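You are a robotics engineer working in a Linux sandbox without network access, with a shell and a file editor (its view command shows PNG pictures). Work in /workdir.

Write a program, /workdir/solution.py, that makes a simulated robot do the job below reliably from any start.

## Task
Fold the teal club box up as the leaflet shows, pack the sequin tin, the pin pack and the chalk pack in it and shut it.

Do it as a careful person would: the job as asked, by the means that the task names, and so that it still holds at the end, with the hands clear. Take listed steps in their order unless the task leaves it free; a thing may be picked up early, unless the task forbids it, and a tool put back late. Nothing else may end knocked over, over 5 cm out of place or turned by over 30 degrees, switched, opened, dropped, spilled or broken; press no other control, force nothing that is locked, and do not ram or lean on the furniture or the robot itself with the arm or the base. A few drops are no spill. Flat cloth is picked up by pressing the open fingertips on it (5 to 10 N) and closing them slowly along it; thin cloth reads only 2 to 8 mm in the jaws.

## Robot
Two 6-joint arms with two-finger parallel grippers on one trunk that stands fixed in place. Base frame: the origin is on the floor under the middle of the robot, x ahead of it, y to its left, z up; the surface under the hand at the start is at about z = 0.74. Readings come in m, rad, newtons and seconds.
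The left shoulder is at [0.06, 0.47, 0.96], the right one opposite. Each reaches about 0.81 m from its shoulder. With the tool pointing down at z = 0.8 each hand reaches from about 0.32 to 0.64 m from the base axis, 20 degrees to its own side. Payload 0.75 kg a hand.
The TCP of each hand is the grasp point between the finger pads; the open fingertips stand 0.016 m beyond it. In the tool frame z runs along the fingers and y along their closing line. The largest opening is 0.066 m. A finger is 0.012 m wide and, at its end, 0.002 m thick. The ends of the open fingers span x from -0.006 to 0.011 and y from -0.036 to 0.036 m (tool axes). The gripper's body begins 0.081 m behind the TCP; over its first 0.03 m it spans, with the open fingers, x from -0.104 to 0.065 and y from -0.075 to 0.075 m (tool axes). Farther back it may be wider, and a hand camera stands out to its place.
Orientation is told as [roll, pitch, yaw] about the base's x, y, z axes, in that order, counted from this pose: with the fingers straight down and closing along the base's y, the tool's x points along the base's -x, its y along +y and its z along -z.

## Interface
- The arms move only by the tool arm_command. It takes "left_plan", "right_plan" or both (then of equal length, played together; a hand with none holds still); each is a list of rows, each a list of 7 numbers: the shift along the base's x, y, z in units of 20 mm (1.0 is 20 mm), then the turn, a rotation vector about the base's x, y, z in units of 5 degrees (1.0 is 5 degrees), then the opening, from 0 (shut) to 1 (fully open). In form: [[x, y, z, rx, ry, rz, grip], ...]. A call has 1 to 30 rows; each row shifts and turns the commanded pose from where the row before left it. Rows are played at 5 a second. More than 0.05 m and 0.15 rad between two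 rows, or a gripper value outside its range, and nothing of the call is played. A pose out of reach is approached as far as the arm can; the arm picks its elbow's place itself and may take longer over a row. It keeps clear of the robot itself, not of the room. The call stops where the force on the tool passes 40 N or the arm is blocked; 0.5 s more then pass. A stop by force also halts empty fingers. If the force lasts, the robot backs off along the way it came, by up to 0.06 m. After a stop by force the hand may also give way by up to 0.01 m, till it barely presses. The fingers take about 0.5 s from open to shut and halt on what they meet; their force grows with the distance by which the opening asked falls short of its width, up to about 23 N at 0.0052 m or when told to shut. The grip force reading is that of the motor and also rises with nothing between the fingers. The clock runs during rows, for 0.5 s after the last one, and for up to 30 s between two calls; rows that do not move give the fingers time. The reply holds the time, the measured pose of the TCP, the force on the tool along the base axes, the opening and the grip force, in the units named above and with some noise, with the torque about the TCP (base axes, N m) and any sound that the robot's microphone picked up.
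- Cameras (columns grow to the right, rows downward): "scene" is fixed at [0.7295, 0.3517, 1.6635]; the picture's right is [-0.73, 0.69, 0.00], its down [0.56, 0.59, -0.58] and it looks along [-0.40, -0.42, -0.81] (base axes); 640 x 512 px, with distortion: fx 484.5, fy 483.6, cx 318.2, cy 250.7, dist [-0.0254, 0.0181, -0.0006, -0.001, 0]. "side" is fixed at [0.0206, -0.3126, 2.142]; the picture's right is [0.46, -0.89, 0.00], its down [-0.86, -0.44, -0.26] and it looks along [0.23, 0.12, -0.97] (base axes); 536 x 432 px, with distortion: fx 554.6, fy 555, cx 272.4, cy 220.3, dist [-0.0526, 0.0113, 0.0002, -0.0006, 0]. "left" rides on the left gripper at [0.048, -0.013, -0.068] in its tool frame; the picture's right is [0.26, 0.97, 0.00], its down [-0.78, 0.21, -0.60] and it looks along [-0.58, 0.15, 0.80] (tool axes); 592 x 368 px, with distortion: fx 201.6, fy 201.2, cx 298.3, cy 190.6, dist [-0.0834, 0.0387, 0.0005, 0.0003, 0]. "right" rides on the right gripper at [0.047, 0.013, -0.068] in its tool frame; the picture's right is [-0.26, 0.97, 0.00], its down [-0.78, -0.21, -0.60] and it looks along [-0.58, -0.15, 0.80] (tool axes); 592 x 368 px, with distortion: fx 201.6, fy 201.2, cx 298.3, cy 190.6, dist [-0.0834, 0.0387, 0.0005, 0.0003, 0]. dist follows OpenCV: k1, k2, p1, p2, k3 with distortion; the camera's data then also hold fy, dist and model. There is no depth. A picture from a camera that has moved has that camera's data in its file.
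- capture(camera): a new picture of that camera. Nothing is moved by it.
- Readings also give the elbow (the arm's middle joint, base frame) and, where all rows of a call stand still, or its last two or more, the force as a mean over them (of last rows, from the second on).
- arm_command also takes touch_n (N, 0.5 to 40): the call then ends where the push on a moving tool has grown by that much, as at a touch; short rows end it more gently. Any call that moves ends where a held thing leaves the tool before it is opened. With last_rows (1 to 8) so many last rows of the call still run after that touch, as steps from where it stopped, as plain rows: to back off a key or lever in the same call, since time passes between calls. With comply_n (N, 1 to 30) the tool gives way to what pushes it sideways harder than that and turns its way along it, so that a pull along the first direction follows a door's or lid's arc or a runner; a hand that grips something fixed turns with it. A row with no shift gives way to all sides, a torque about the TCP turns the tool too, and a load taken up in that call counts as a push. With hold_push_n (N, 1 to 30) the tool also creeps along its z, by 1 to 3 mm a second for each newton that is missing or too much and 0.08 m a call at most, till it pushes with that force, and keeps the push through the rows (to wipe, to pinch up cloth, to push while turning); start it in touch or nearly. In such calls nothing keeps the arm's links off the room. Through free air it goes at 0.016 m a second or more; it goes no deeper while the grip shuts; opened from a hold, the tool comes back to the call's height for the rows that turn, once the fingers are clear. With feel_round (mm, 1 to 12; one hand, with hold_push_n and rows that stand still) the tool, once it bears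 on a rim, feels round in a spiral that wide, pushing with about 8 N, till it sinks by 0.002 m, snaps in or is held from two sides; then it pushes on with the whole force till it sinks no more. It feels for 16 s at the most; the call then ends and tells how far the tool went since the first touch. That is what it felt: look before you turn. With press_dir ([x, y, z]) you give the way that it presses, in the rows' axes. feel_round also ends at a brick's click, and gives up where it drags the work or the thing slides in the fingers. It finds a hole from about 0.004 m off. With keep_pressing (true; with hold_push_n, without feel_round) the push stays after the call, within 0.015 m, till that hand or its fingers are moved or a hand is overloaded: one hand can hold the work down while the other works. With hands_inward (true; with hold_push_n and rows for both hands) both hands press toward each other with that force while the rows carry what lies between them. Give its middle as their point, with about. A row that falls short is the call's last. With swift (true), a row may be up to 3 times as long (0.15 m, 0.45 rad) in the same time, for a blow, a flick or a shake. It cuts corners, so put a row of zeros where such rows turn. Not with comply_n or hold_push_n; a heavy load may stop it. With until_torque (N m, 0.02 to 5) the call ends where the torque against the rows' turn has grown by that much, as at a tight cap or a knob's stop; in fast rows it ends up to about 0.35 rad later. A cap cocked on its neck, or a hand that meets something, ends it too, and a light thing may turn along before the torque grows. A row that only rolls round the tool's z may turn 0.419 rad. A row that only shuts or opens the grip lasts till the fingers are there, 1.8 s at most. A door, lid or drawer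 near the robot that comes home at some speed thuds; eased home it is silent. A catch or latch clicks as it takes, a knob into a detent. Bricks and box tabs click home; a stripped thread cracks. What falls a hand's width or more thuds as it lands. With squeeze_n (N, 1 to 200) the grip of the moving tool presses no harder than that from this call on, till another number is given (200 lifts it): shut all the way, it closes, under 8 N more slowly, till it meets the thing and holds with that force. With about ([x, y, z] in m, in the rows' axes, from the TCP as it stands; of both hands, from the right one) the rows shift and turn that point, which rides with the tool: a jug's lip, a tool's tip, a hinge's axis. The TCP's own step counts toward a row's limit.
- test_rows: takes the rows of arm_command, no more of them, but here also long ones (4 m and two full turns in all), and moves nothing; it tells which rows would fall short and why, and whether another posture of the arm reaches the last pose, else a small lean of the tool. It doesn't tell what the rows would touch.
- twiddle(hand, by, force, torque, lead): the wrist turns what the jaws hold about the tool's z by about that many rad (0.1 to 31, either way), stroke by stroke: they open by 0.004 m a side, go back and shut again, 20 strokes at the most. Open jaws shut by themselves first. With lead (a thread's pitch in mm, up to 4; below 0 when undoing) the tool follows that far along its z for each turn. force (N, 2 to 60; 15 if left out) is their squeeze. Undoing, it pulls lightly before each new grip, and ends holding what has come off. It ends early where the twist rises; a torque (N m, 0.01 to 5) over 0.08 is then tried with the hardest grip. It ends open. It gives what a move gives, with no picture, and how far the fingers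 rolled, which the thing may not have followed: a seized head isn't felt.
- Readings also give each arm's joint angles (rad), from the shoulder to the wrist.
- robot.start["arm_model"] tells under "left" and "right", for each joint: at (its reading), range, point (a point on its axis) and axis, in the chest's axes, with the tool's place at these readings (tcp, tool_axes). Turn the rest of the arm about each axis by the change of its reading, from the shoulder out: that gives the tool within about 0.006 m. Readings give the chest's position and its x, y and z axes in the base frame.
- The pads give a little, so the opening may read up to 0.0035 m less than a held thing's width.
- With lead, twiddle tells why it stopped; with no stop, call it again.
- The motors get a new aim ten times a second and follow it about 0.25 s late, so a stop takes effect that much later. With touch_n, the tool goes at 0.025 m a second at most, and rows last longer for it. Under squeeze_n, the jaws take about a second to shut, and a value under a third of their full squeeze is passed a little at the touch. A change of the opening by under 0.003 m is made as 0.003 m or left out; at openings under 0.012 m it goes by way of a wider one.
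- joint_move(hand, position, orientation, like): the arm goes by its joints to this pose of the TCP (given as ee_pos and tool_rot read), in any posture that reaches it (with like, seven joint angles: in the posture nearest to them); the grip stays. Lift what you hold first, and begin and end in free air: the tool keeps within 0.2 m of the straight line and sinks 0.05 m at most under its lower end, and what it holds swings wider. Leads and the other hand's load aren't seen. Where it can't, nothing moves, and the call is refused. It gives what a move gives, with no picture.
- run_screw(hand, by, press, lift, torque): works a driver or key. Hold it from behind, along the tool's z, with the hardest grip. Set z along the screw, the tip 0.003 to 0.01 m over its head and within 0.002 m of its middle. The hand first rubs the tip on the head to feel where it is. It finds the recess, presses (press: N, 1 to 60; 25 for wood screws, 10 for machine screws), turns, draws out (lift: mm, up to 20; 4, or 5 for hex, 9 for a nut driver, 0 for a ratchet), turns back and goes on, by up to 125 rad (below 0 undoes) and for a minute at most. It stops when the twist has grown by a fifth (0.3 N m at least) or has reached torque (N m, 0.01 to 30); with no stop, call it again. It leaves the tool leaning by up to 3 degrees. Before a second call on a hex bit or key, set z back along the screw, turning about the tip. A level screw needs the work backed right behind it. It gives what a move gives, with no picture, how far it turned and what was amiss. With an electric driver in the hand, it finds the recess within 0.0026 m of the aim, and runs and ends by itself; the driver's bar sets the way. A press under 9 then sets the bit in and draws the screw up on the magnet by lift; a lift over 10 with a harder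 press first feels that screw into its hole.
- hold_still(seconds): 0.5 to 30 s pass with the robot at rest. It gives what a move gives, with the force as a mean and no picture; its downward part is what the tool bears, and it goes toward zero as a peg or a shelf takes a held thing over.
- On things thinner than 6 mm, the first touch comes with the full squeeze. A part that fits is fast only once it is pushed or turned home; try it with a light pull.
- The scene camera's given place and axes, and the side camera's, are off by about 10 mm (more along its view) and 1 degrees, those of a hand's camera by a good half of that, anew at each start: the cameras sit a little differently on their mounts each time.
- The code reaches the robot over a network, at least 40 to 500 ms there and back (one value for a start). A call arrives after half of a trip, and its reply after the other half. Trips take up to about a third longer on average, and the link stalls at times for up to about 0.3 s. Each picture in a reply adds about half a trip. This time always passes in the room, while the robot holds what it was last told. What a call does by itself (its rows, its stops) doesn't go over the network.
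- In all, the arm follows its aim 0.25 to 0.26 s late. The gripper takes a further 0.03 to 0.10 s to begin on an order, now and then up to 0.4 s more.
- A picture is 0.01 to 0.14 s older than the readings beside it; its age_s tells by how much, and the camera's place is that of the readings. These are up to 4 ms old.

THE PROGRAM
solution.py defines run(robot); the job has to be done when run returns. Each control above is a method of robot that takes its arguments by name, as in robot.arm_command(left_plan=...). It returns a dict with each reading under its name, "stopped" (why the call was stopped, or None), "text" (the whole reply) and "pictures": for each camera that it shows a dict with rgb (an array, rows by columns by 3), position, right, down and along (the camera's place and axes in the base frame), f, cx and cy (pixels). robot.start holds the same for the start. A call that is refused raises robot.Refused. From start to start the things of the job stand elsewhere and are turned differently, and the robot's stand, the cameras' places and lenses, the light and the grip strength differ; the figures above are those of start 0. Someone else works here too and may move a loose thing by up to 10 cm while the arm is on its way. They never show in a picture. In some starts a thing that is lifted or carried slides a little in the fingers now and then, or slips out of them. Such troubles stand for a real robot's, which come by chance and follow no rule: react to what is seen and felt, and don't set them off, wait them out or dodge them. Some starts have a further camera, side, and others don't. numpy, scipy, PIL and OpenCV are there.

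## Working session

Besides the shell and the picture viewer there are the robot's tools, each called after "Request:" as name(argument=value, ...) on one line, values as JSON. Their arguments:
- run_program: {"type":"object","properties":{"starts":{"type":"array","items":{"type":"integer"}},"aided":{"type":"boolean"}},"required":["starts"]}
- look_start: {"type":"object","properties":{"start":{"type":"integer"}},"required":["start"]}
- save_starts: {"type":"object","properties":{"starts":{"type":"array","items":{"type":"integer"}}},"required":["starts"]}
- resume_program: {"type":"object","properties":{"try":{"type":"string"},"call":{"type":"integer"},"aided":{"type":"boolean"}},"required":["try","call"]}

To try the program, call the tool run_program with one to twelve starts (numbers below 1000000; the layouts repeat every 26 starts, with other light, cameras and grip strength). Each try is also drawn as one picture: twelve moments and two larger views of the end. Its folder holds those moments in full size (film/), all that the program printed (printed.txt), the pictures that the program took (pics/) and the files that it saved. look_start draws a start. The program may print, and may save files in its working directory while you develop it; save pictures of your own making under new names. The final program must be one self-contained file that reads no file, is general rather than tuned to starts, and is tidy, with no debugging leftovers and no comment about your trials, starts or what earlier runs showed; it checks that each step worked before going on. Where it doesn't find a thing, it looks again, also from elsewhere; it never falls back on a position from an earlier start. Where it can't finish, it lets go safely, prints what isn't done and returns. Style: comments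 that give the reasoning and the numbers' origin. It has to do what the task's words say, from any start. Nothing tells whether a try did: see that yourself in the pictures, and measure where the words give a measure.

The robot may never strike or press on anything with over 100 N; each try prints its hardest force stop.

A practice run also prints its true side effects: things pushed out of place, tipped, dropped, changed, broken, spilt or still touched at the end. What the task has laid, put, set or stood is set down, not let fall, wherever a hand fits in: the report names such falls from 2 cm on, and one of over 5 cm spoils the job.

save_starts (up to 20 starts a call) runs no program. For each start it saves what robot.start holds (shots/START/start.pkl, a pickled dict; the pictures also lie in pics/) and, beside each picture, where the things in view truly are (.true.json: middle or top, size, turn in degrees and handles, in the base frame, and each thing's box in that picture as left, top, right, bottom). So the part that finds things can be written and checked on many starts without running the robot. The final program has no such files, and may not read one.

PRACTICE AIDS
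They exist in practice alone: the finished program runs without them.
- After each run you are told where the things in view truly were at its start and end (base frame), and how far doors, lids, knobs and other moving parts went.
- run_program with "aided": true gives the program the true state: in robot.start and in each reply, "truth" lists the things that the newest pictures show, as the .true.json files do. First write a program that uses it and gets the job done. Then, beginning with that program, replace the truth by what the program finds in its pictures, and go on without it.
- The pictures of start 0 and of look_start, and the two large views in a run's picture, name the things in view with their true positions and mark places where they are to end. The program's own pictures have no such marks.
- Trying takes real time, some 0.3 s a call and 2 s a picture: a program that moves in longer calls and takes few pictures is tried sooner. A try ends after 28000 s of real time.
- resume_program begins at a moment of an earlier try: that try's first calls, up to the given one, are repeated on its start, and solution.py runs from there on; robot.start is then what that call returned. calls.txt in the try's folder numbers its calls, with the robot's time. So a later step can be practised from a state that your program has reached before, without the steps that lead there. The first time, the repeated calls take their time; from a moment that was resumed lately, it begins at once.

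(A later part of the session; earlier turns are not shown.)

View /tmp/m0.jpg

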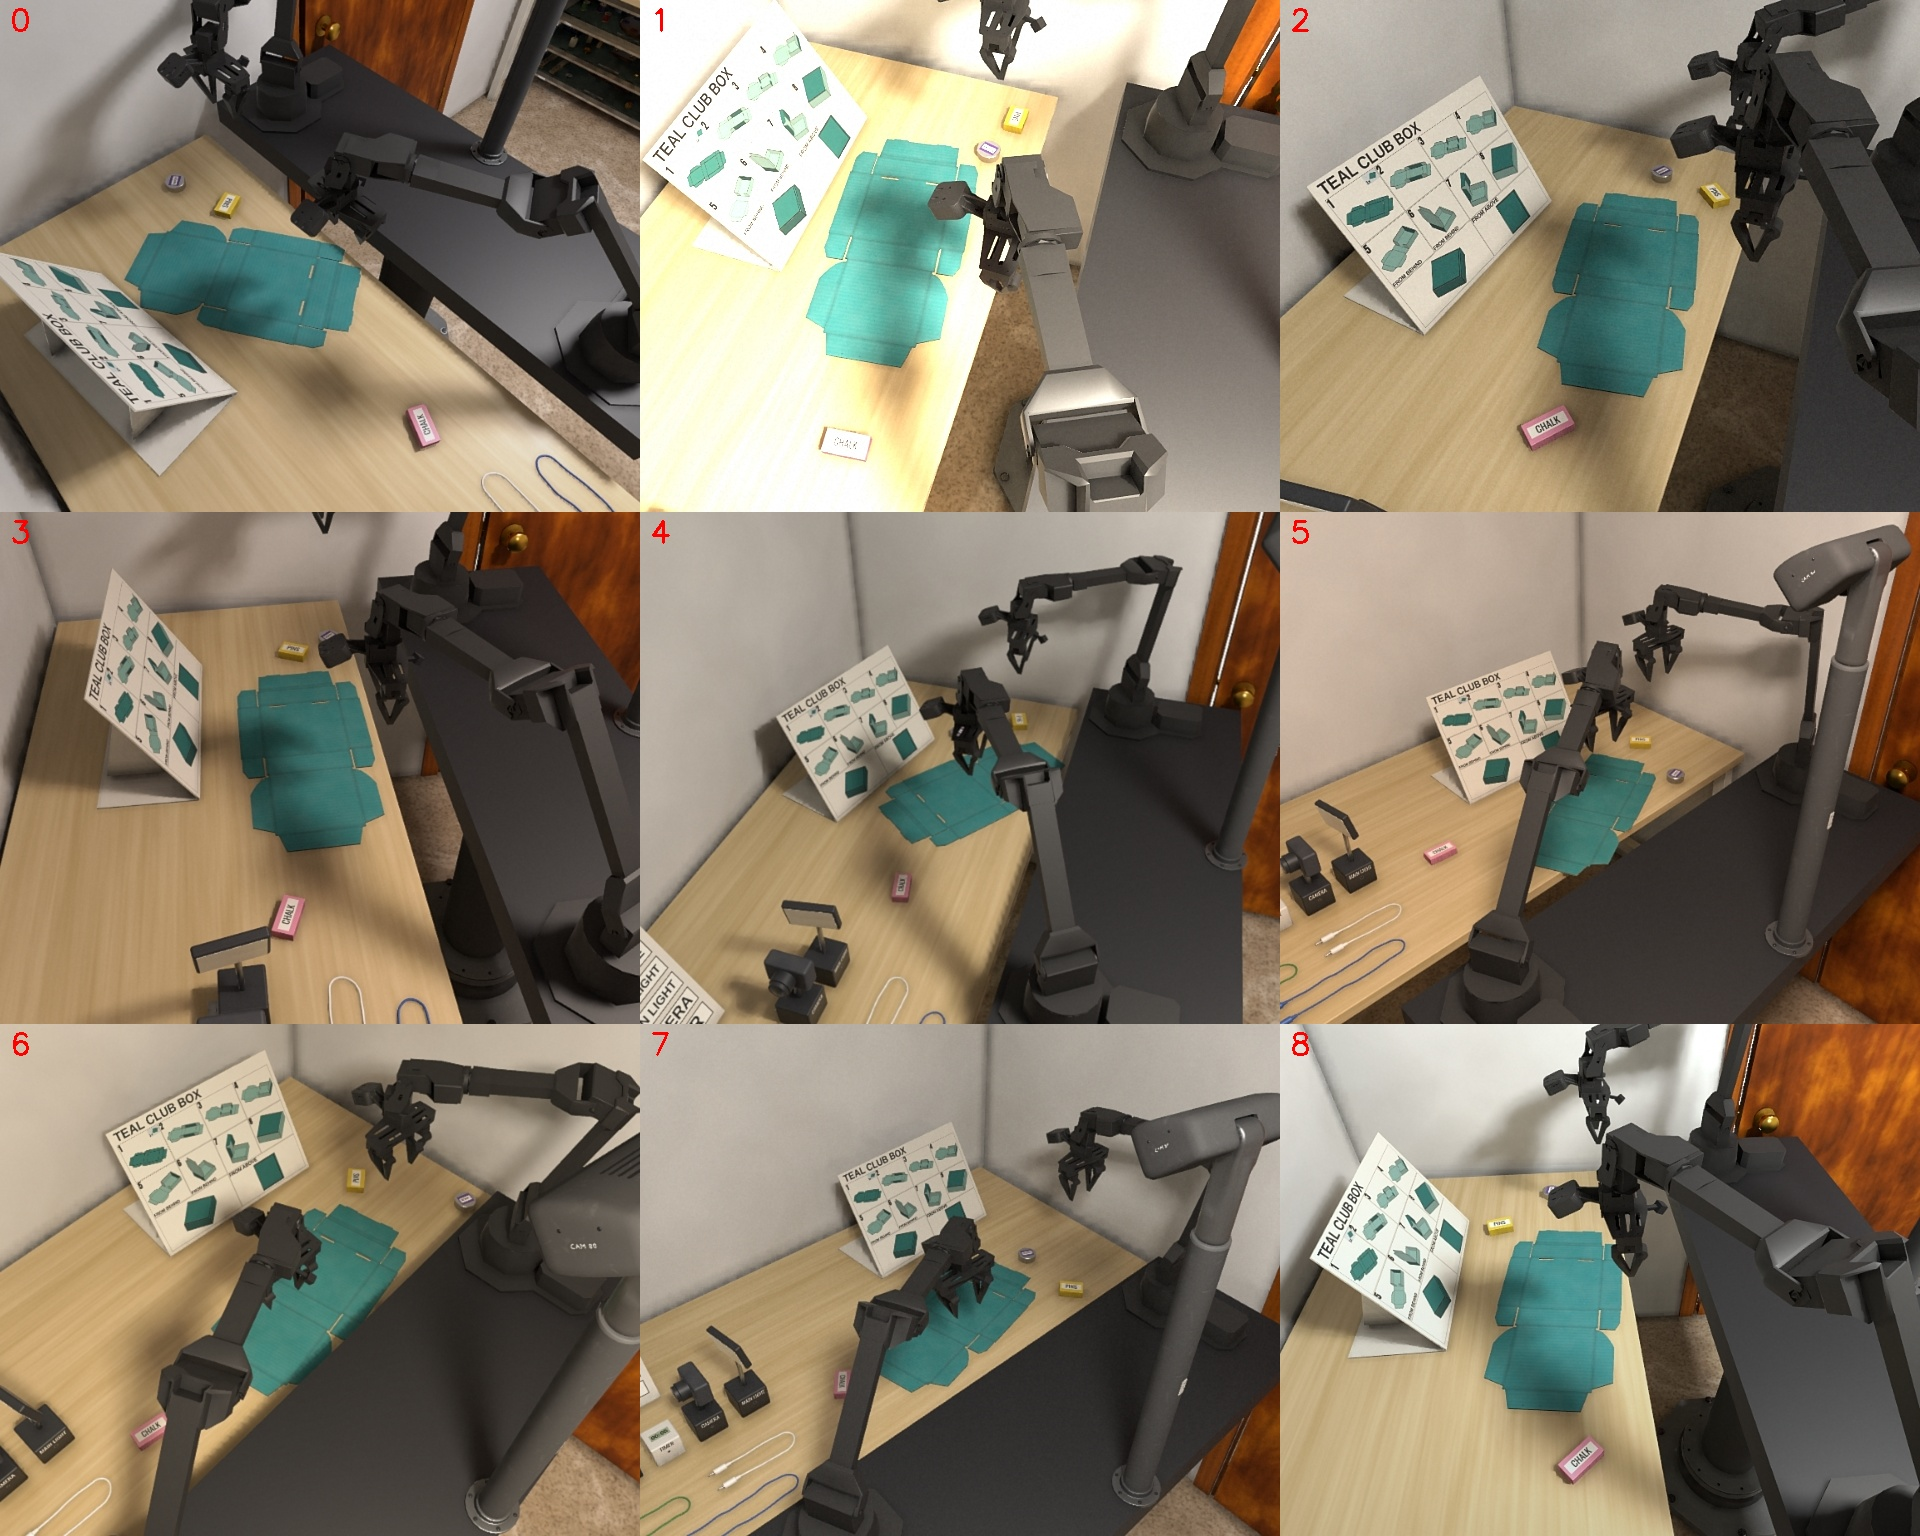

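View /tmp/m1.jpg

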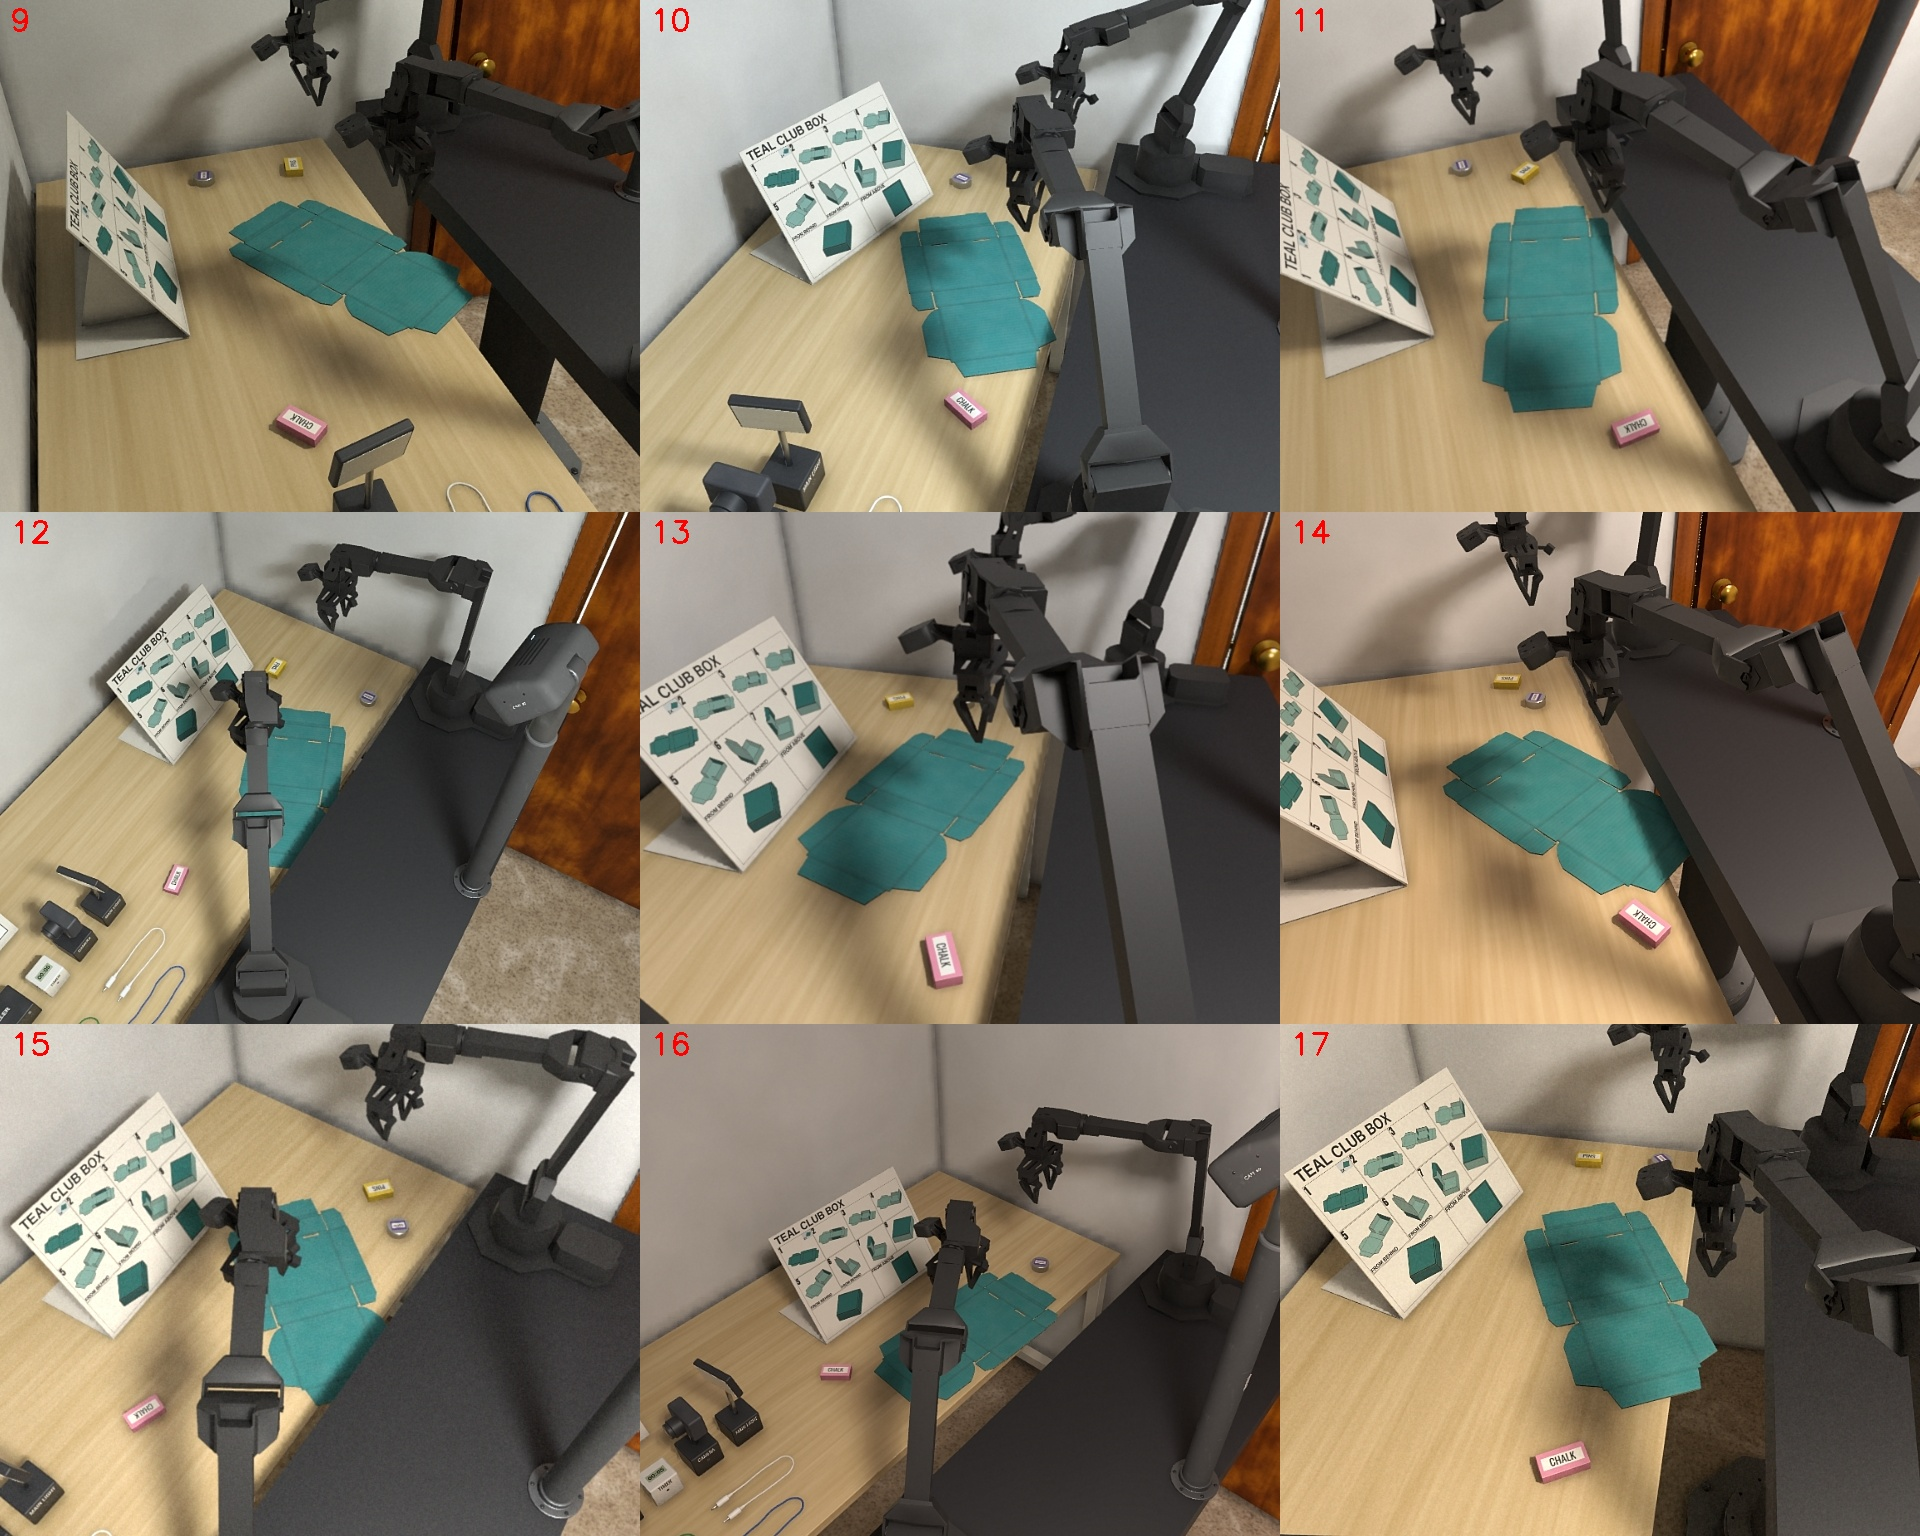

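```bash
cd /workdir; python3 - <<'E'
import json,glob,pickle,numpy as np
for i in range(26):
    T={}
    for f in glob.glob(f'shots/{i}/pics/*.true.json'):
        for t in json.load(open(f))['things']: T[t['name']]=t
    s=pickle.load(open(f'shots/{i}/start.pkl','rb'))
    b=T['teal club box']
    print(i,len(s['pictures']),b['centre'],b['size'],b['yaw'],T['teal club box inside']['size'],'|',*[ (T[n]['centre'][:2],T[n]['yaw']) if n in T else None for n in ('sequin tin','pin pack','chalk pack')], s['arm_model']['left']['point'][1],s['chest position'])
    if i<3: print([T[n]['size'] for n in ('sequin tin','pin pack','chalk pack')])
names=set()
for f in glob.glob('shots/*/pics/*.true.json'):
    for t in json.load(open(f))['things']: names.add((t['name'],str(t.get('size'))))
for n in sorted(names): print(n)
E
```

```text
0 4 [0.395, -0.118, 0.741] [0.173, 0.163, 0.003] -145.0 [0.146, 0.126] | ([0.389, -0.507], 45.0) ([0.337, -0.359], 28.0) ([0.395, 0.308], -115.0) [0.06, 0.47, 0.0] [-0.0002, 0.0, 0.9599]
[[0.05, 0.05, 0.02], [0.062, 0.042, 0.02], [0.07, 0.036, 0.019]]
1 4 [0.538, -0.198, 0.741] [0.173, 0.163, 0.003] 9.0 [0.146, 0.126] | ([0.42, -0.394], -15.0) ([0.389, -0.505], 89.0) ([0.458, 0.257], -173.0) [0.06, 0.47, 0.0] [0.0, 0.0, 0.96]
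[[0.05, 0.05, 0.02], [0.062, 0.042, 0.02], [0.07, 0.036, 0.019]]
2 4 [0.521, -0.175, 0.741] [0.173, 0.163, 0.003] 12.0 [0.146, 0.126] | ([0.54, -0.447], 60.0) ([0.406, -0.414], 133.0) ([0.5, 0.233], -128.0) [0.06, 0.47, 0.0] [0.0001, -0.0, 0.9599]
[[0.05, 0.05, 0.02], [0.062, 0.042, 0.02], [0.07, 0.036, 0.019]]
3 4 [0.417, -0.182, 0.741] [0.173, 0.163, 0.003] 0.0 [0.146, 0.126] | ([0.318, -0.48], -141.0) ([0.408, -0.44], 154.0) ([0.496, 0.279], -112.0) [0.06, 0.47, 0.0] [0.0, 0.0, 0.96]
4 4 [0.447, -0.112, 0.741] [0.173, 0.163, 0.003] 143.0 [0.146, 0.126] | ([0.52, -0.375], -26.0) ([0.369, -0.485], 110.0) ([0.461, 0.226], -76.0) [0.06, 0.47, 0.0] [-0.0, -0.0002, 0.9599]
5 4 [0.478, -0.164, 0.741] [0.173, 0.163, 0.003] 26.0 [0.146, 0.126] | ([0.373, -0.367], 102.0) ([0.564, -0.432], -138.0) ([0.56, 0.28], -95.0) [0.06, 0.47, 0.0] [-0.0, 0.0001, 0.96]
6 4 [0.354, -0.23, 0.741] [0.173, 0.163, 0.003] 9.0 [0.146, 0.126] | ([0.244, -0.599], -111.0) ([0.48, -0.476], -53.0) ([0.343, 0.277], -100.0) [0.06, 0.47, 0.0] [0.0001, -0.0, 0.9598]
7 4 [0.445, -0.173, 0.741] [0.173, 0.163, 0.003] 13.0 [0.146, 0.126] | ([0.478, -0.425], -114.0) ([0.299, -0.409], -139.0) ([0.424, 0.233], 143.0) [0.06, 0.47, 0.0] [0.0001, -0.0, 0.9601]
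8 4 [0.466, -0.147, 0.741] [0.173, 0.163, 0.003] -7.0 [0.146, 0.126] | ([0.49, -0.496], -100.0) ([0.622, -0.356], -166.0) ([0.445, 0.272], -140.0) [0.06, 0.47, 0.0] [0.0, 0.0001, 0.9599]
9 4 [0.43, -0.153, 0.741] [0.173, 0.163, 0.003] 31.0 [0.146, 0.126] | ([0.602, -0.491], 77.0) ([0.386, -0.476], -101.0) ([0.604, 0.278], -52.0) [0.06, 0.47, 0.0] [-0.0, -0.0001, 0.96]
10 4 [0.433, -0.138, 0.741] [0.173, 0.163, 0.003] 27.0 [0.146, 0.126] | ([0.537, -0.448], -21.0) ([0.362, -0.539], 160.0) ([0.32, 0.252], 148.0) [0.06, 0.47, 0.0] [-0.0001, -0.0, 0.96]
11 4 [0.353, -0.105, 0.741] [0.173, 0.163, 0.003] -17.0 [0.146, 0.126] | ([0.466, -0.497], 90.0) ([0.321, -0.419], 35.0) ([0.334, 0.286], 1.0) [0.06, 0.47, 0.0] [-0.0001, 0.0001, 0.9601]
12 4 [0.361, -0.132, 0.741] [0.173, 0.163, 0.003] 23.0 [0.146, 0.126] | ([0.287, -0.431], 0.0) ([0.585, -0.394], 94.0) ([0.422, 0.32], -76.0) [0.06, 0.47, 0.0] [-0.0001, 0.0001, 0.96]
13 4 [0.409, -0.166, 0.741] [0.173, 0.163, 0.003] -15.0 [0.146, 0.126] | ([0.433, -0.484], 124.0) ([0.588, -0.447], 36.0) ([0.288, 0.23], 117.0) [0.06, 0.47, 0.0] [0.0001, -0.0, 0.96]
14 4 [0.382, -0.096, 0.741] [0.173, 0.163, 0.003] 35.0 [0.146, 0.126] | ([0.339, -0.393], -114.0) ([0.393, -0.5], -18.0) ([0.284, 0.257], -58.0) [0.06, 0.47, 0.0] [-0.0, 0.0001, 0.96]
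15 4 [0.43, -0.201, 0.741] [0.173, 0.163, 0.003] 51.0 [0.146, 0.126] | ([0.306, -0.406], 41.0) ([0.401, -0.48], 50.0) ([0.474, 0.245], 72.0) [0.06, 0.47, 0.0] [0.0, -0.0002, 0.9601]
16 4 [0.437, -0.162, 0.741] [0.173, 0.163, 0.003] -4.0 [0.146, 0.126] | ([0.456, -0.418], 27.0) ([0.636, -0.31], -154.0) ([0.588, 0.22], -140.0) [0.06, 0.47, 0.0] [-0.0001, 0.0003, 0.96]
17 4 [0.478, -0.173, 0.741] [0.173, 0.163, 0.003] 28.0 [0.146, 0.126] | ([0.408, -0.541], 129.0) ([0.579, -0.518], -174.0) ([0.451, 0.25], -149.0) [0.06, 0.47, 0.0] [-0.0001, -0.0001, 0.9597]
18 4 [0.384, -0.129, 0.741] [0.173, 0.163, 0.003] -34.0 [0.146, 0.126] | ([0.358, -0.469], 83.0) ([0.577, -0.511], 0.0) ([0.432, 0.224], 64.0) [0.06, 0.47, 0.0] [0.0001, 0.0, 0.9599]
19 4 [0.452, -0.049, 0.741] [0.173, 0.163, 0.003] -152.0 [0.146, 0.126] | ([0.41, -0.432], 52.0) ([0.37, -0.29], -133.0) ([0.614, 0.241], 87.0) [0.06, 0.47, 0.0] [-0.0, -0.0001, 0.9599]
20 4 [0.484, -0.12, 0.741] [0.173, 0.163, 0.003] 14.0 [0.146, 0.126] | ([0.405, -0.396], 79.0) ([0.462, -0.481], -162.0) ([0.511, 0.246], -18.0) [0.06, 0.47, 0.0] [0.0001, -0.0002, 0.96]
21 4 [0.516, -0.18, 0.741] [0.173, 0.163, 0.003] 12.0 [0.146, 0.126] | ([0.595, -0.446], -40.0) ([0.384, -0.461], 176.0) ([0.522, 0.271], -13.0) [0.06, 0.47, 0.0] [-0.0002, -0.0, 0.9601]
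22 4 [0.42, -0.209, 0.741] [0.173, 0.163, 0.003] -10.0 [0.146, 0.126] | ([0.451, -0.476], -163.0) ([0.539, -0.426], 174.0) ([0.355, 0.224], 108.0) [0.06, 0.47, 0.0] [-0.0001, -0.0001, 0.96]
23 4 [0.392, -0.147, 0.741] [0.173, 0.163, 0.003] -6.0 [0.146, 0.126] | ([0.557, -0.383], -59.0) ([0.311, -0.419], -86.0) ([0.303, 0.243], -34.0) [0.06, 0.47, 0.0] [0.0, -0.0, 0.9601]
24 4 [0.4, 0.003, 0.741] [0.173, 0.163, 0.003] 179.0 [0.146, 0.126] | ([0.29, -0.387], 41.0) ([0.387, -0.433], 92.0) ([0.501, 0.252], 50.0) [0.06, 0.47, 0.0] [-0.0, -0.0, 0.96]
25 4 [0.446, -0.133, 0.741] [0.173, 0.163, 0.003] -8.0 [0.146, 0.126] | ([0.51, -0.388], 45.0) ([0.412, -0.476], 164.0) ([0.398, 0.255], 94.0) [0.06, 0.47, 0.0] [0.0, -0.0001, 0.9603]
('chalk pack', '[0.07, 0.036, 0.019]')
('pin pack', '[0.062, 0.042, 0.02]')
('sequin tin', '[0.05, 0.05, 0.02]')
('teal club box', '[0.173, 0.163, 0.003]')
('teal club box back wall', 'None')
('teal club box front wall', 'None')
('teal club box inner wall', 'None')
('teal club box inside', '[0.146, 0.126]')
('teal club box left back ear', 'None')
('teal club box left front ear', 'None')
('teal club box left lid wing', 'None')
('teal club box left side', 'None')
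('teal club box lid', 'None')
('teal club box lid flap', 'None')
('teal club box right back ear', 'None')
('teal club box right front ear', 'None')
('teal club box right lid wing', 'None')
('teal club box right side', 'None')
('teal club box wall top', 'None')
```

```bash
cd /workdir; python3 - <<'E'
import cv2,numpy as np
ims=[]
im=cv2.imread('shots/2/pics/000_scene.png')
src=np.float32([[2,188],[198,77],[272,202],[143,333]])
H=cv2.getPerspectiveTransform(src,np.float32([[0,0],[1400,0],[1400,1000],[0,1000]]))
cv2.imwrite('/tmp/leaf.png',cv2.warpPerspective(im,H,(1400,1000),flags=cv2.INTER_CUBIC))
ims=[]
for i in range(12):
    ims.append(cv2.imread(f'shots/{i}/pics/000_right.png'))
cv2.imwrite('/tmp/r.jpg',np.vstack([np.hstack(ims[j*3:j*3+3]) for j in range(4)]))
E
```

```text
(no output)
```

View /tmp/leaf.png

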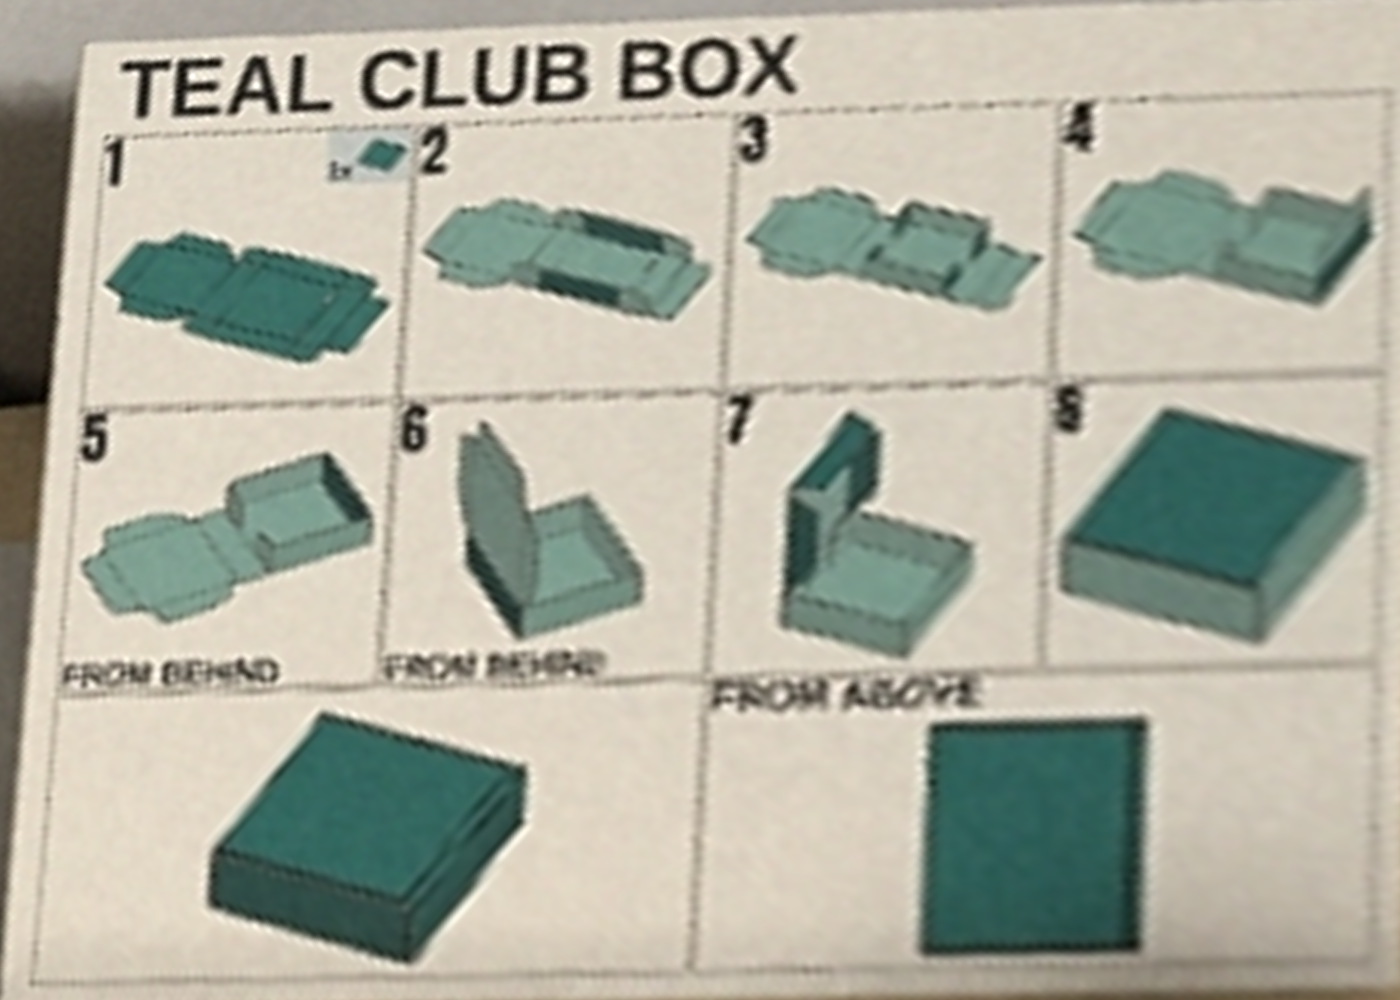

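View /tmp/r.jpg

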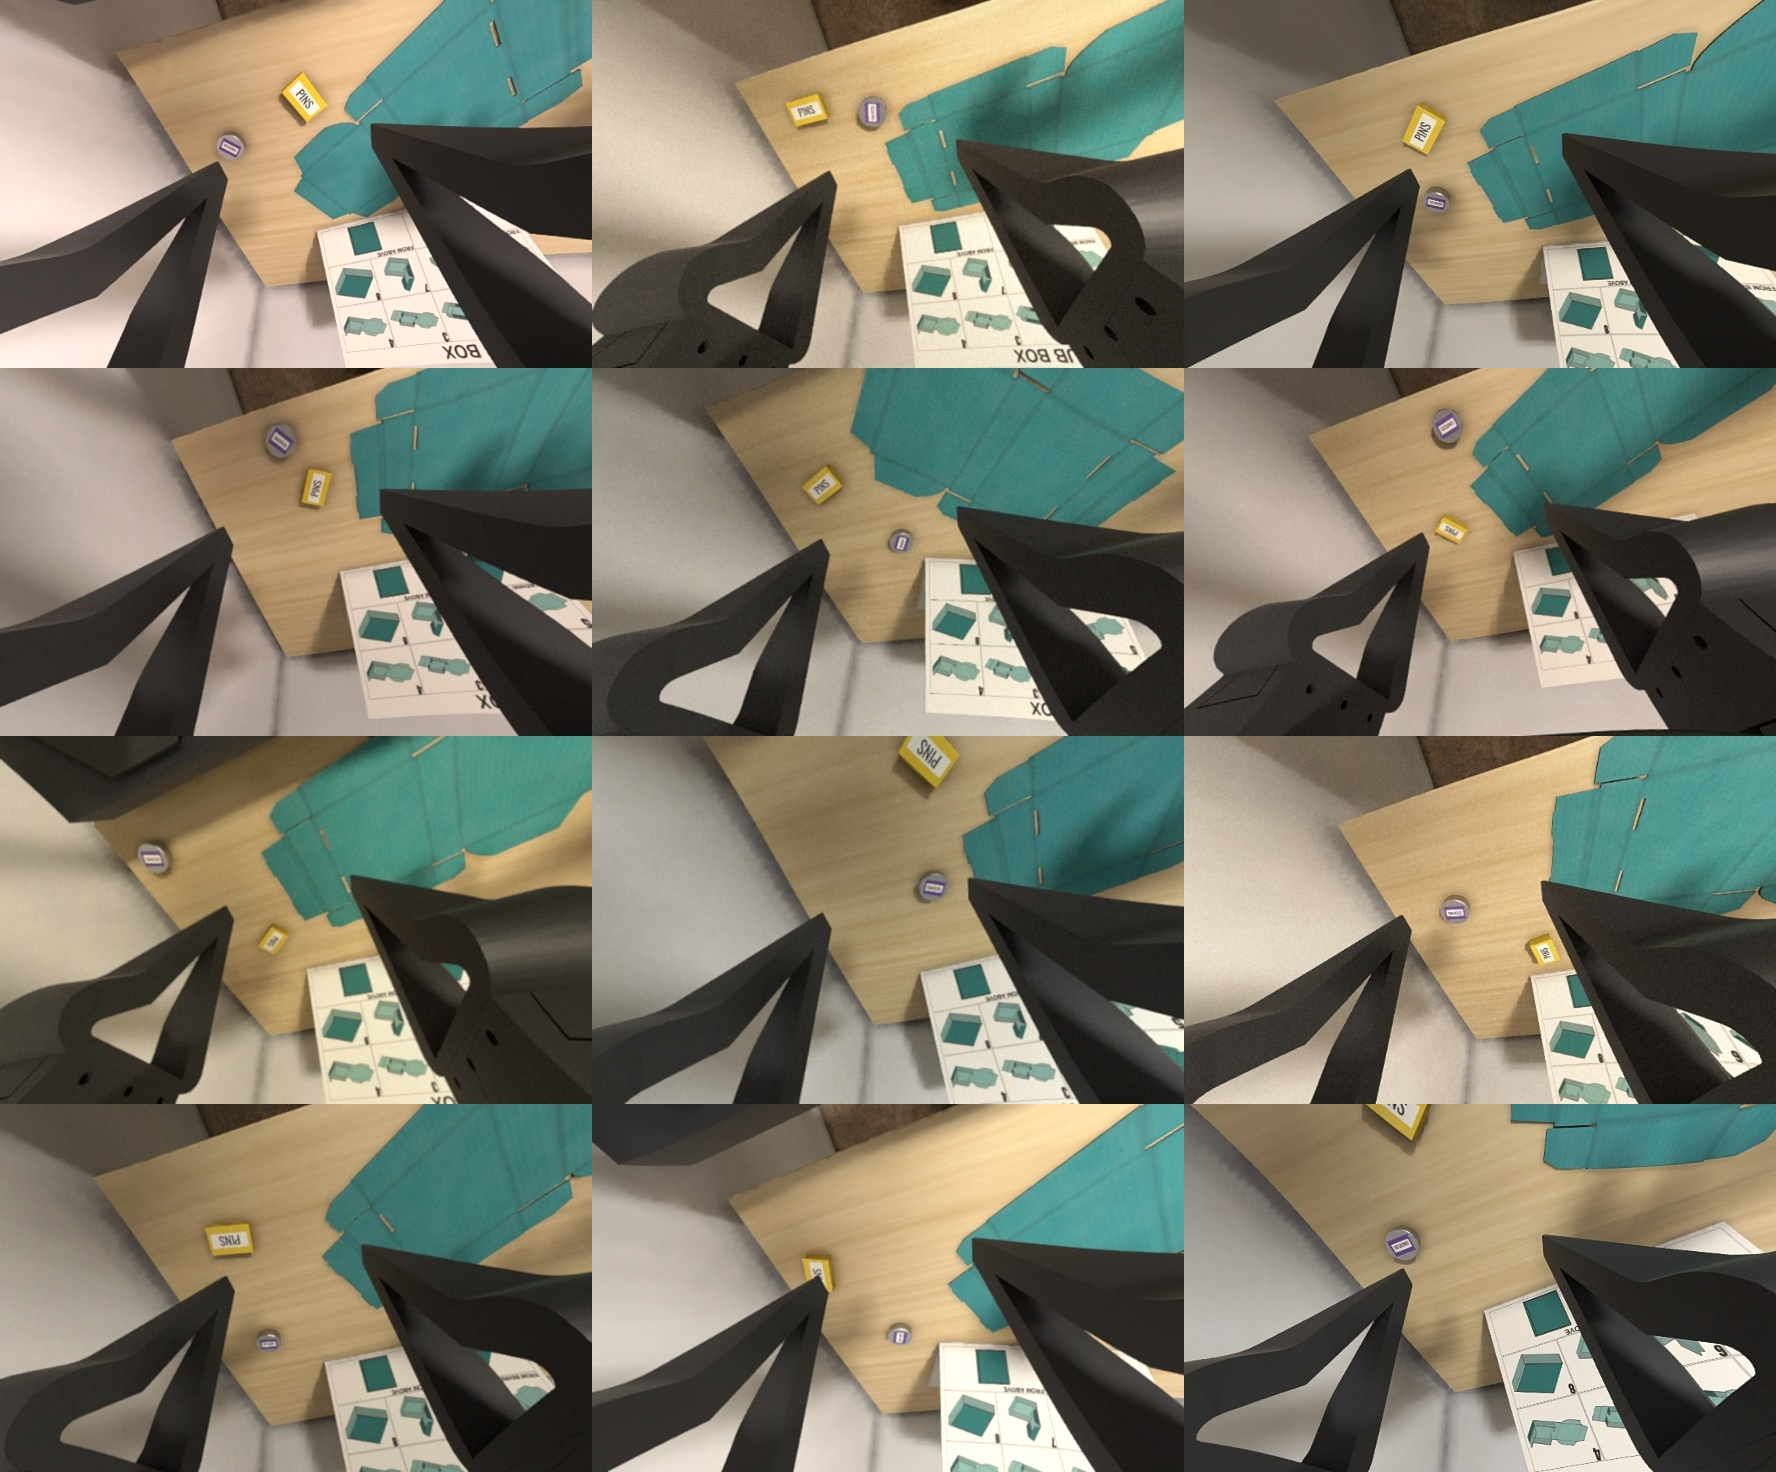

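```bash
cd /workdir; python3 - <<'E'
import json,glob,pickle,numpy as np
from collections import defaultdict
D=defaultdict(lambda:defaultdict(list))
for i in range(26):
    T={}
    for f in glob.glob(f'shots/{i}/pics/*.true.json'):
        for t in json.load(open(f))['things']: T[t['name']]=t
    b=T['teal club box']; c=np.array(b['centre'])
    # refine yaw
    a=np.array(T['teal club box left front ear']['pivot'])-np.array(T['teal club box right front ear']['pivot']) if 'teal club box left front ear' in T and 'teal club box right front ear' in T else None
    y=np.radians(b['yaw']); R=np.array([[np.cos(y),-np.sin(y),0],[np.sin(y),np.cos(y),0],[0,0,1]])
    for n,t in T.items():
        if 'pivot' in t:
            for k in('centre','pivot'): D[n][k].append(R.T@(np.array(t[k])-c))
            D[n]['axis'].append(R.T@np.array(t['axis'])/1000)
            if 'handles' in t: D[n]['h'].append(R.T@(np.array(t['handles'][0])-c))
            D[n]['so'].append(np.array(t['shut_open'])/1000)
            D[n]['now'].append(np.array([t['now']])/1000)
        if 'top' in t: D[n]['top'].append(R.T@(np.array(t['top'])-c))
np.set_printoptions(precision=1,suppress=True)
for n in D:
    print(n[14:],len(list(D[n].values())[0]),{k:str(np.mean(v,0)*1000) for k,v in D[n].items()})
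for i in range(26):
    s=pickle.load(open(f'shots/{i}/start.pkl','rb'))
    from scipy.spatial.transform import Rotation as Ro
    out=[]
    for h in('left','right'):
        R=Ro.from_euler('xyz',s[h+'_tool_rot']).as_matrix()@np.diag([-1,1,-1])
        p=s['pictures'][h]
        out.append((np.round(R.T@(p['position']-s[h+'_ee_pos'])*1000),np.round(R.T@p['along'],2).tolist(),p['f']))
    print(i,out[0],out[1][0],s['pictures']['left']['rgb'].shape,s['left_ee_pos'],s['right_ee_pos'])
E
```

```text
inside 26 {'top': '[-0.1  1.7  2. ]'}
inner wall 22 {'centre': '[   0.2 -160.1    0. ]', 'pivot': '[   0.2 -136.4    0. ]', 'axis': '[-1. -0.  0.]', 'h': '[   0.2 -175.8    0. ]', 'so': '[90.  0.]', 'now': '[0.]'}
wall top 23 {'centre': '[   0.1 -133.2    0. ]', 'pivot': '[   0.1 -129.6    0. ]', 'axis': '[-1. -0.  0.]', 'so': '[90.  0.]', 'now': '[0.]'}
front wall 20 {'centre': '[   0.1 -105.7    0. ]', 'pivot': '[  0.1 -81.7   0. ]', 'axis': '[-1. -0.  0.]', 'so': '[90.  0.]', 'now': '[0.]'}
right front ear 12 {'centre': '[ 110.6 -107.8    0. ]', 'pivot': '[111.2 -78.4   0. ]', 'axis': '[-1. -0.  0.]', 'h': '[ 106.2 -130.2    0. ]', 'so': '[90.  0.]', 'now': '[0.]'}
left front ear 23 {'centre': '[-110.4 -107.6    0. ]', 'pivot': '[-111.1  -78.3    0. ]', 'axis': '[-1. -0.  0.]', 'h': '[-100.6 -130.3    0. ]', 'so': '[90.  0.]', 'now': '[0.]'}
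right side 9 {'centre': '[110.8   0.1   0. ]', 'pivot': '[86.7 -0.1  0. ]', 'axis': '[ 0. -1.  0.]', 'so': '[90.  0.]', 'now': '[0.]'}
left side 22 {'centre': '[-110.5   -0.1    0. ]', 'pivot': '[-86.4  -0.    0. ]', 'axis': '[-0.  1.  0.]', 'so': '[90.  0.]', 'now': '[0.]'}
right back ear 17 {'centre': '[110.5 105.4   0. ]', 'pivot': '[111.2  78.2   0. ]', 'axis': '[1. 0. 0.]', 'h': '[106.4 125.7   0. ]', 'so': '[90.  0.]', 'now': '[0.]'}
right lid wing 16 {'centre': '[100.3 209.5   0. ]', 'pivot': '[ 81.8 206.5   0. ]', 'axis': '[ 0. -1.  0.]', 'h': '[113.8 220.7   0. ]', 'so': '[90.  0.]', 'now': '[0.]'}
back wall 26 {'centre': '[  0.  105.8   0. ]', 'pivot': '[ 0.1 81.6  0. ]', 'axis': '[1. 0. 0.]', 'so': '[90.  0.]', 'now': '[0.]'}
left back ear 24 {'centre': '[-110.4  105.2    0. ]', 'pivot': '[-111.3   78.2    0. ]', 'axis': '[1. 0. 0.]', 'h': '[-100.8  125.5    0. ]', 'so': '[90.  0.]', 'now': '[0.]'}
left lid wing 24 {'centre': '[-100.4  209.3    0. ]', 'pivot': '[-82.1 206.4   0. ]', 'axis': '[-0.  1.  0.]', 'h': '[-114.1  220.3    0. ]', 'so': '[90.  0.]', 'now': '[0.]'}
lid 25 {'centre': '[  0.2 206.3   0. ]', 'pivot': '[  0.1 129.6   0. ]', 'axis': '[1. 0. 0.]', 'so': '[90.  0.]', 'now': '[0.]'}
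lid flap 23 {'centre': '[ -0.2 302.2   0. ]', 'pivot': '[ -0.2 282.5   0. ]', 'axis': '[1. 0. 0.]', 'h': '[  0.  314.5   0. ]', 'so': '[90.  0.]', 'now': '[0.]'}
0 (array([ 47., -13., -68.]), [-0.58, 0.15, 0.8], 201.6) [ 47.  14. -68.] (368, 592, 3) [0.2864, -0.0216, 0.9421] [0.3009, -0.3682, 1.0295]
1 (array([ 48., -12., -68.]), [-0.58, 0.15, 0.8], 201.6) [ 48.  12. -68.] (368, 592, 3) [0.2865, -0.0204, 0.9409] [0.3936, -0.3433, 1.0363]
2 (array([ 45., -12., -66.]), [-0.58, 0.15, 0.8], 201.6) [ 48.  13. -68.] (368, 592, 3) [0.2873, 0.0285, 1.0404] [0.3635, -0.3073, 0.9733]
3 (array([ 47., -12., -68.]), [-0.58, 0.15, 0.8], 201.6) [ 48.  13. -68.] (368, 592, 3) [0.2872, -0.0047, 0.9419] [0.3398, -0.4475, 1.0714]
4 (array([ 48., -13., -68.]), [-0.58, 0.15, 0.8], 201.6) [ 48.  12. -68.] (368, 592, 3) [0.351, 0.0376, 0.9959] [0.3372, -0.3352, 1.0396]
5 (array([ 47., -13., -67.]), [-0.58, 0.15, 0.8], 201.6) [ 46.  13. -68.] (368, 592, 3) [0.2888, 0.01, 1.0687] [0.4168, -0.3228, 1.0731]
6 (array([ 48., -12., -68.]), [-0.58, 0.15, 0.8], 201.6) [ 48.  12. -68.] (368, 592, 3) [0.2863, -0.0247, 0.9414] [0.2922, -0.3525, 1.0215]
7 (array([ 47., -13., -68.]), [-0.58, 0.15, 0.8], 201.6) [ 48.  14. -68.] (368, 592, 3) [0.2873, -0.0185, 0.9414] [0.363, -0.4728, 1.0047]
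8 (array([ 48., -13., -68.]), [-0.58, 0.15, 0.8], 201.6) [ 47.  12. -68.] (368, 592, 3) [0.3504, 0.0383, 0.9856] [0.3678, -0.4088, 0.9765]
9 (array([ 47., -13., -68.]), [-0.58, 0.15, 0.8], 201.6) [ 48.  14. -68.] (368, 592, 3) [0.3502, 0.0401, 0.98] [0.3693, -0.3827, 0.9744]
10 (array([ 48., -13., -68.]), [-0.58, 0.15, 0.8], 201.6) [ 47.  13. -68.] (368, 592, 3) [0.2872, -0.0197, 0.9735] [0.2762, -0.3694, 0.9719]
11 (array([ 47., -12., -69.]), [-0.58, 0.15, 0.8], 201.6) [ 49.  13. -68.] (368, 592, 3) [0.2883, -0.0035, 0.9958] [0.4342, -0.3779, 0.9765]
12 (array([ 48., -13., -68.]), [-0.58, 0.15, 0.8], 201.6) [ 46.  13. -68.] (368, 592, 3) [0.3526, 0.0213, 1.0312] [0.4004, -0.4319, 1.0143]
13 (array([ 48., -12., -68.]), [-0.58, 0.15, 0.8], 201.6) [ 47.  12. -68.] (368, 592, 3) [0.2875, -0.007, 0.9792] [0.3154, -0.358, 0.994]
14 (array([ 47., -13., -68.]), [-0.58, 0.15, 0.8], 201.6) [ 48.  13. -67.] (368, 592, 3) [0.2863, -0.0237, 0.9424] [0.3394, -0.3551, 1.0273]
15 (array([ 48., -13., -68.]), [-0.58, 0.15, 0.8], 201.6) [ 47.  12. -68.] (368, 592, 3) [0.3524, 0.0122, 0.9918] [0.3475, -0.4026, 1.0368]
16 (array([ 47., -13., -68.]), [-0.58, 0.15, 0.8], 201.6) [ 48.  13. -68.] (368, 592, 3) [0.3501, 0.0433, 1.0275] [0.4283, -0.3602, 1.0368]
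17 (array([ 47., -13., -68.]), [-0.57, 0.15, 0.8], 201.6) [ 48.  13. -68.] (368, 592, 3) [0.2873, -0.0083, 0.9416] [0.3884, -0.3623, 1.0057]
18 (array([ 47., -13., -68.]), [-0.58, 0.15, 0.8], 201.6) [ 47.  13. -68.] (368, 592, 3) [0.2887, 0.0033, 1.004] [0.3309, -0.3719, 1.0465]
19 (array([ 48., -13., -68.]), [-0.58, 0.15, 0.8], 201.6) [ 47.  13. -67.] (368, 592, 3) [0.3511, 0.0328, 1.0002] [0.393, -0.2515, 0.9753]
20 (array([ 47., -13., -68.]), [-0.58, 0.16, 0.8], 201.6) [ 47.  14. -68.] (368, 592, 3) [0.3522, 0.0066, 1.004] [0.3277, -0.3045, 1.0602]
21 (array([ 48., -13., -68.]), [-0.58, 0.15, 0.8], 201.6) [ 47.  13. -68.] (368, 592, 3) [0.2866, 0.0378, 1.0509] [0.3431, -0.3901, 1.0232]
22 (array([ 48., -13., -68.]), [-0.58, 0.15, 0.8], 201.6) [ 47.  12. -68.] (368, 592, 3) [0.2872, -0.0163, 0.9413] [0.3754, -0.4587, 0.9937]
23 (array([ 48., -13., -68.]), [-0.58, 0.15, 0.8], 201.6) [ 47.  13. -68.] (368, 592, 3) [0.2877, 0.0294, 1.048] [0.3887, -0.4421, 1.0579]
24 (array([ 48., -12., -68.]), [-0.58, 0.15, 0.8], 201.6) [ 47.  12. -68.] (368, 592, 3) [0.3486, 0.05, 0.9824] [0.448, -0.2805, 0.9944]
25 (array([ 48., -12., -68.]), [-0.58, 0.15, 0.8], 201.6) [ 48.  12. -68.] (368, 592, 3) [0.2873, -0.0107, 0.9412] [0.2921, -0.3386, 0.9729]
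```

```bash
cd /workdir; cat > solution.py <<'E'
import numpy as np, time, os
def show(tag,r):
    print(tag,'t',r['time_s'],'L',r['left_ee_pos'],r['left_tool_rot'],r['left_force'],'R',r['right_ee_pos'],r['right_tool_rot'],r['right_force'],r['stopped'],list(r.get('pictures',{})), 'truth' in r and len(r['truth']))
def run(robot):
    print(os.getcwd(),[m for m in dir(robot) if not m.startswith('_')])
    show('start',robot.start)
    t=time.time()
    r=robot.arm_command(right_plan=[[0,0,-1,0,0,0,1]]*3); show('down60',r); print(time.time()-t); t=time.time()
    print(r['text']); print([k for k in r])
    r=robot.arm_command(right_plan=[[0,0,0,0,0,0,1]]*3); show('zero',r); print(time.time()-t); t=time.time()
    r=robot.arm_command(right_plan=[[0,0,0,0,0,0,1]]*3); show('zero',r); print(time.time()-t); t=time.time()
    for i in range(4):
        r=robot.arm_command(right_plan=[[0.1,0,0,0,0,0,1]]); show('x2',r)
    for i in range(4):
        r=robot.arm_command(right_plan=[[0,0,0.1,0,0,0,1]]); show('z2',r)
    for i in range(4):
        r=robot.arm_command(right_plan=[[0,0,-0.1,0,0,0,1]]); show('z-2',r)
    print(time.time()-t); t=time.time()
    r=robot.hold_still(seconds=5); show('hold',r); print(time.time()-t); t=time.time()
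    r=robot.capture(camera='scene'); print(r['text'],[k for k in r]); print(time.time()-t); t=time.time()
    r=robot.capture(camera='right'); print(r['text'],[k for k in r]); print(time.time()-t); t=time.time()
    print(r.get('truth'))
    r=robot.test_rows(left_plan=[[10,-10,-8,0,0,0,1]]); print(r['text'],[k for k in r])
    r=robot.arm_command(right_plan=[[0,0,0,0,0,0,0]]*3,left_plan=[[0,0,0,0,0,0,0]]*3); show('shut',r); print(r['text'])
    robot.capture(camera='right');robot.capture(camera='left')
E
```

```text
(no output)
```

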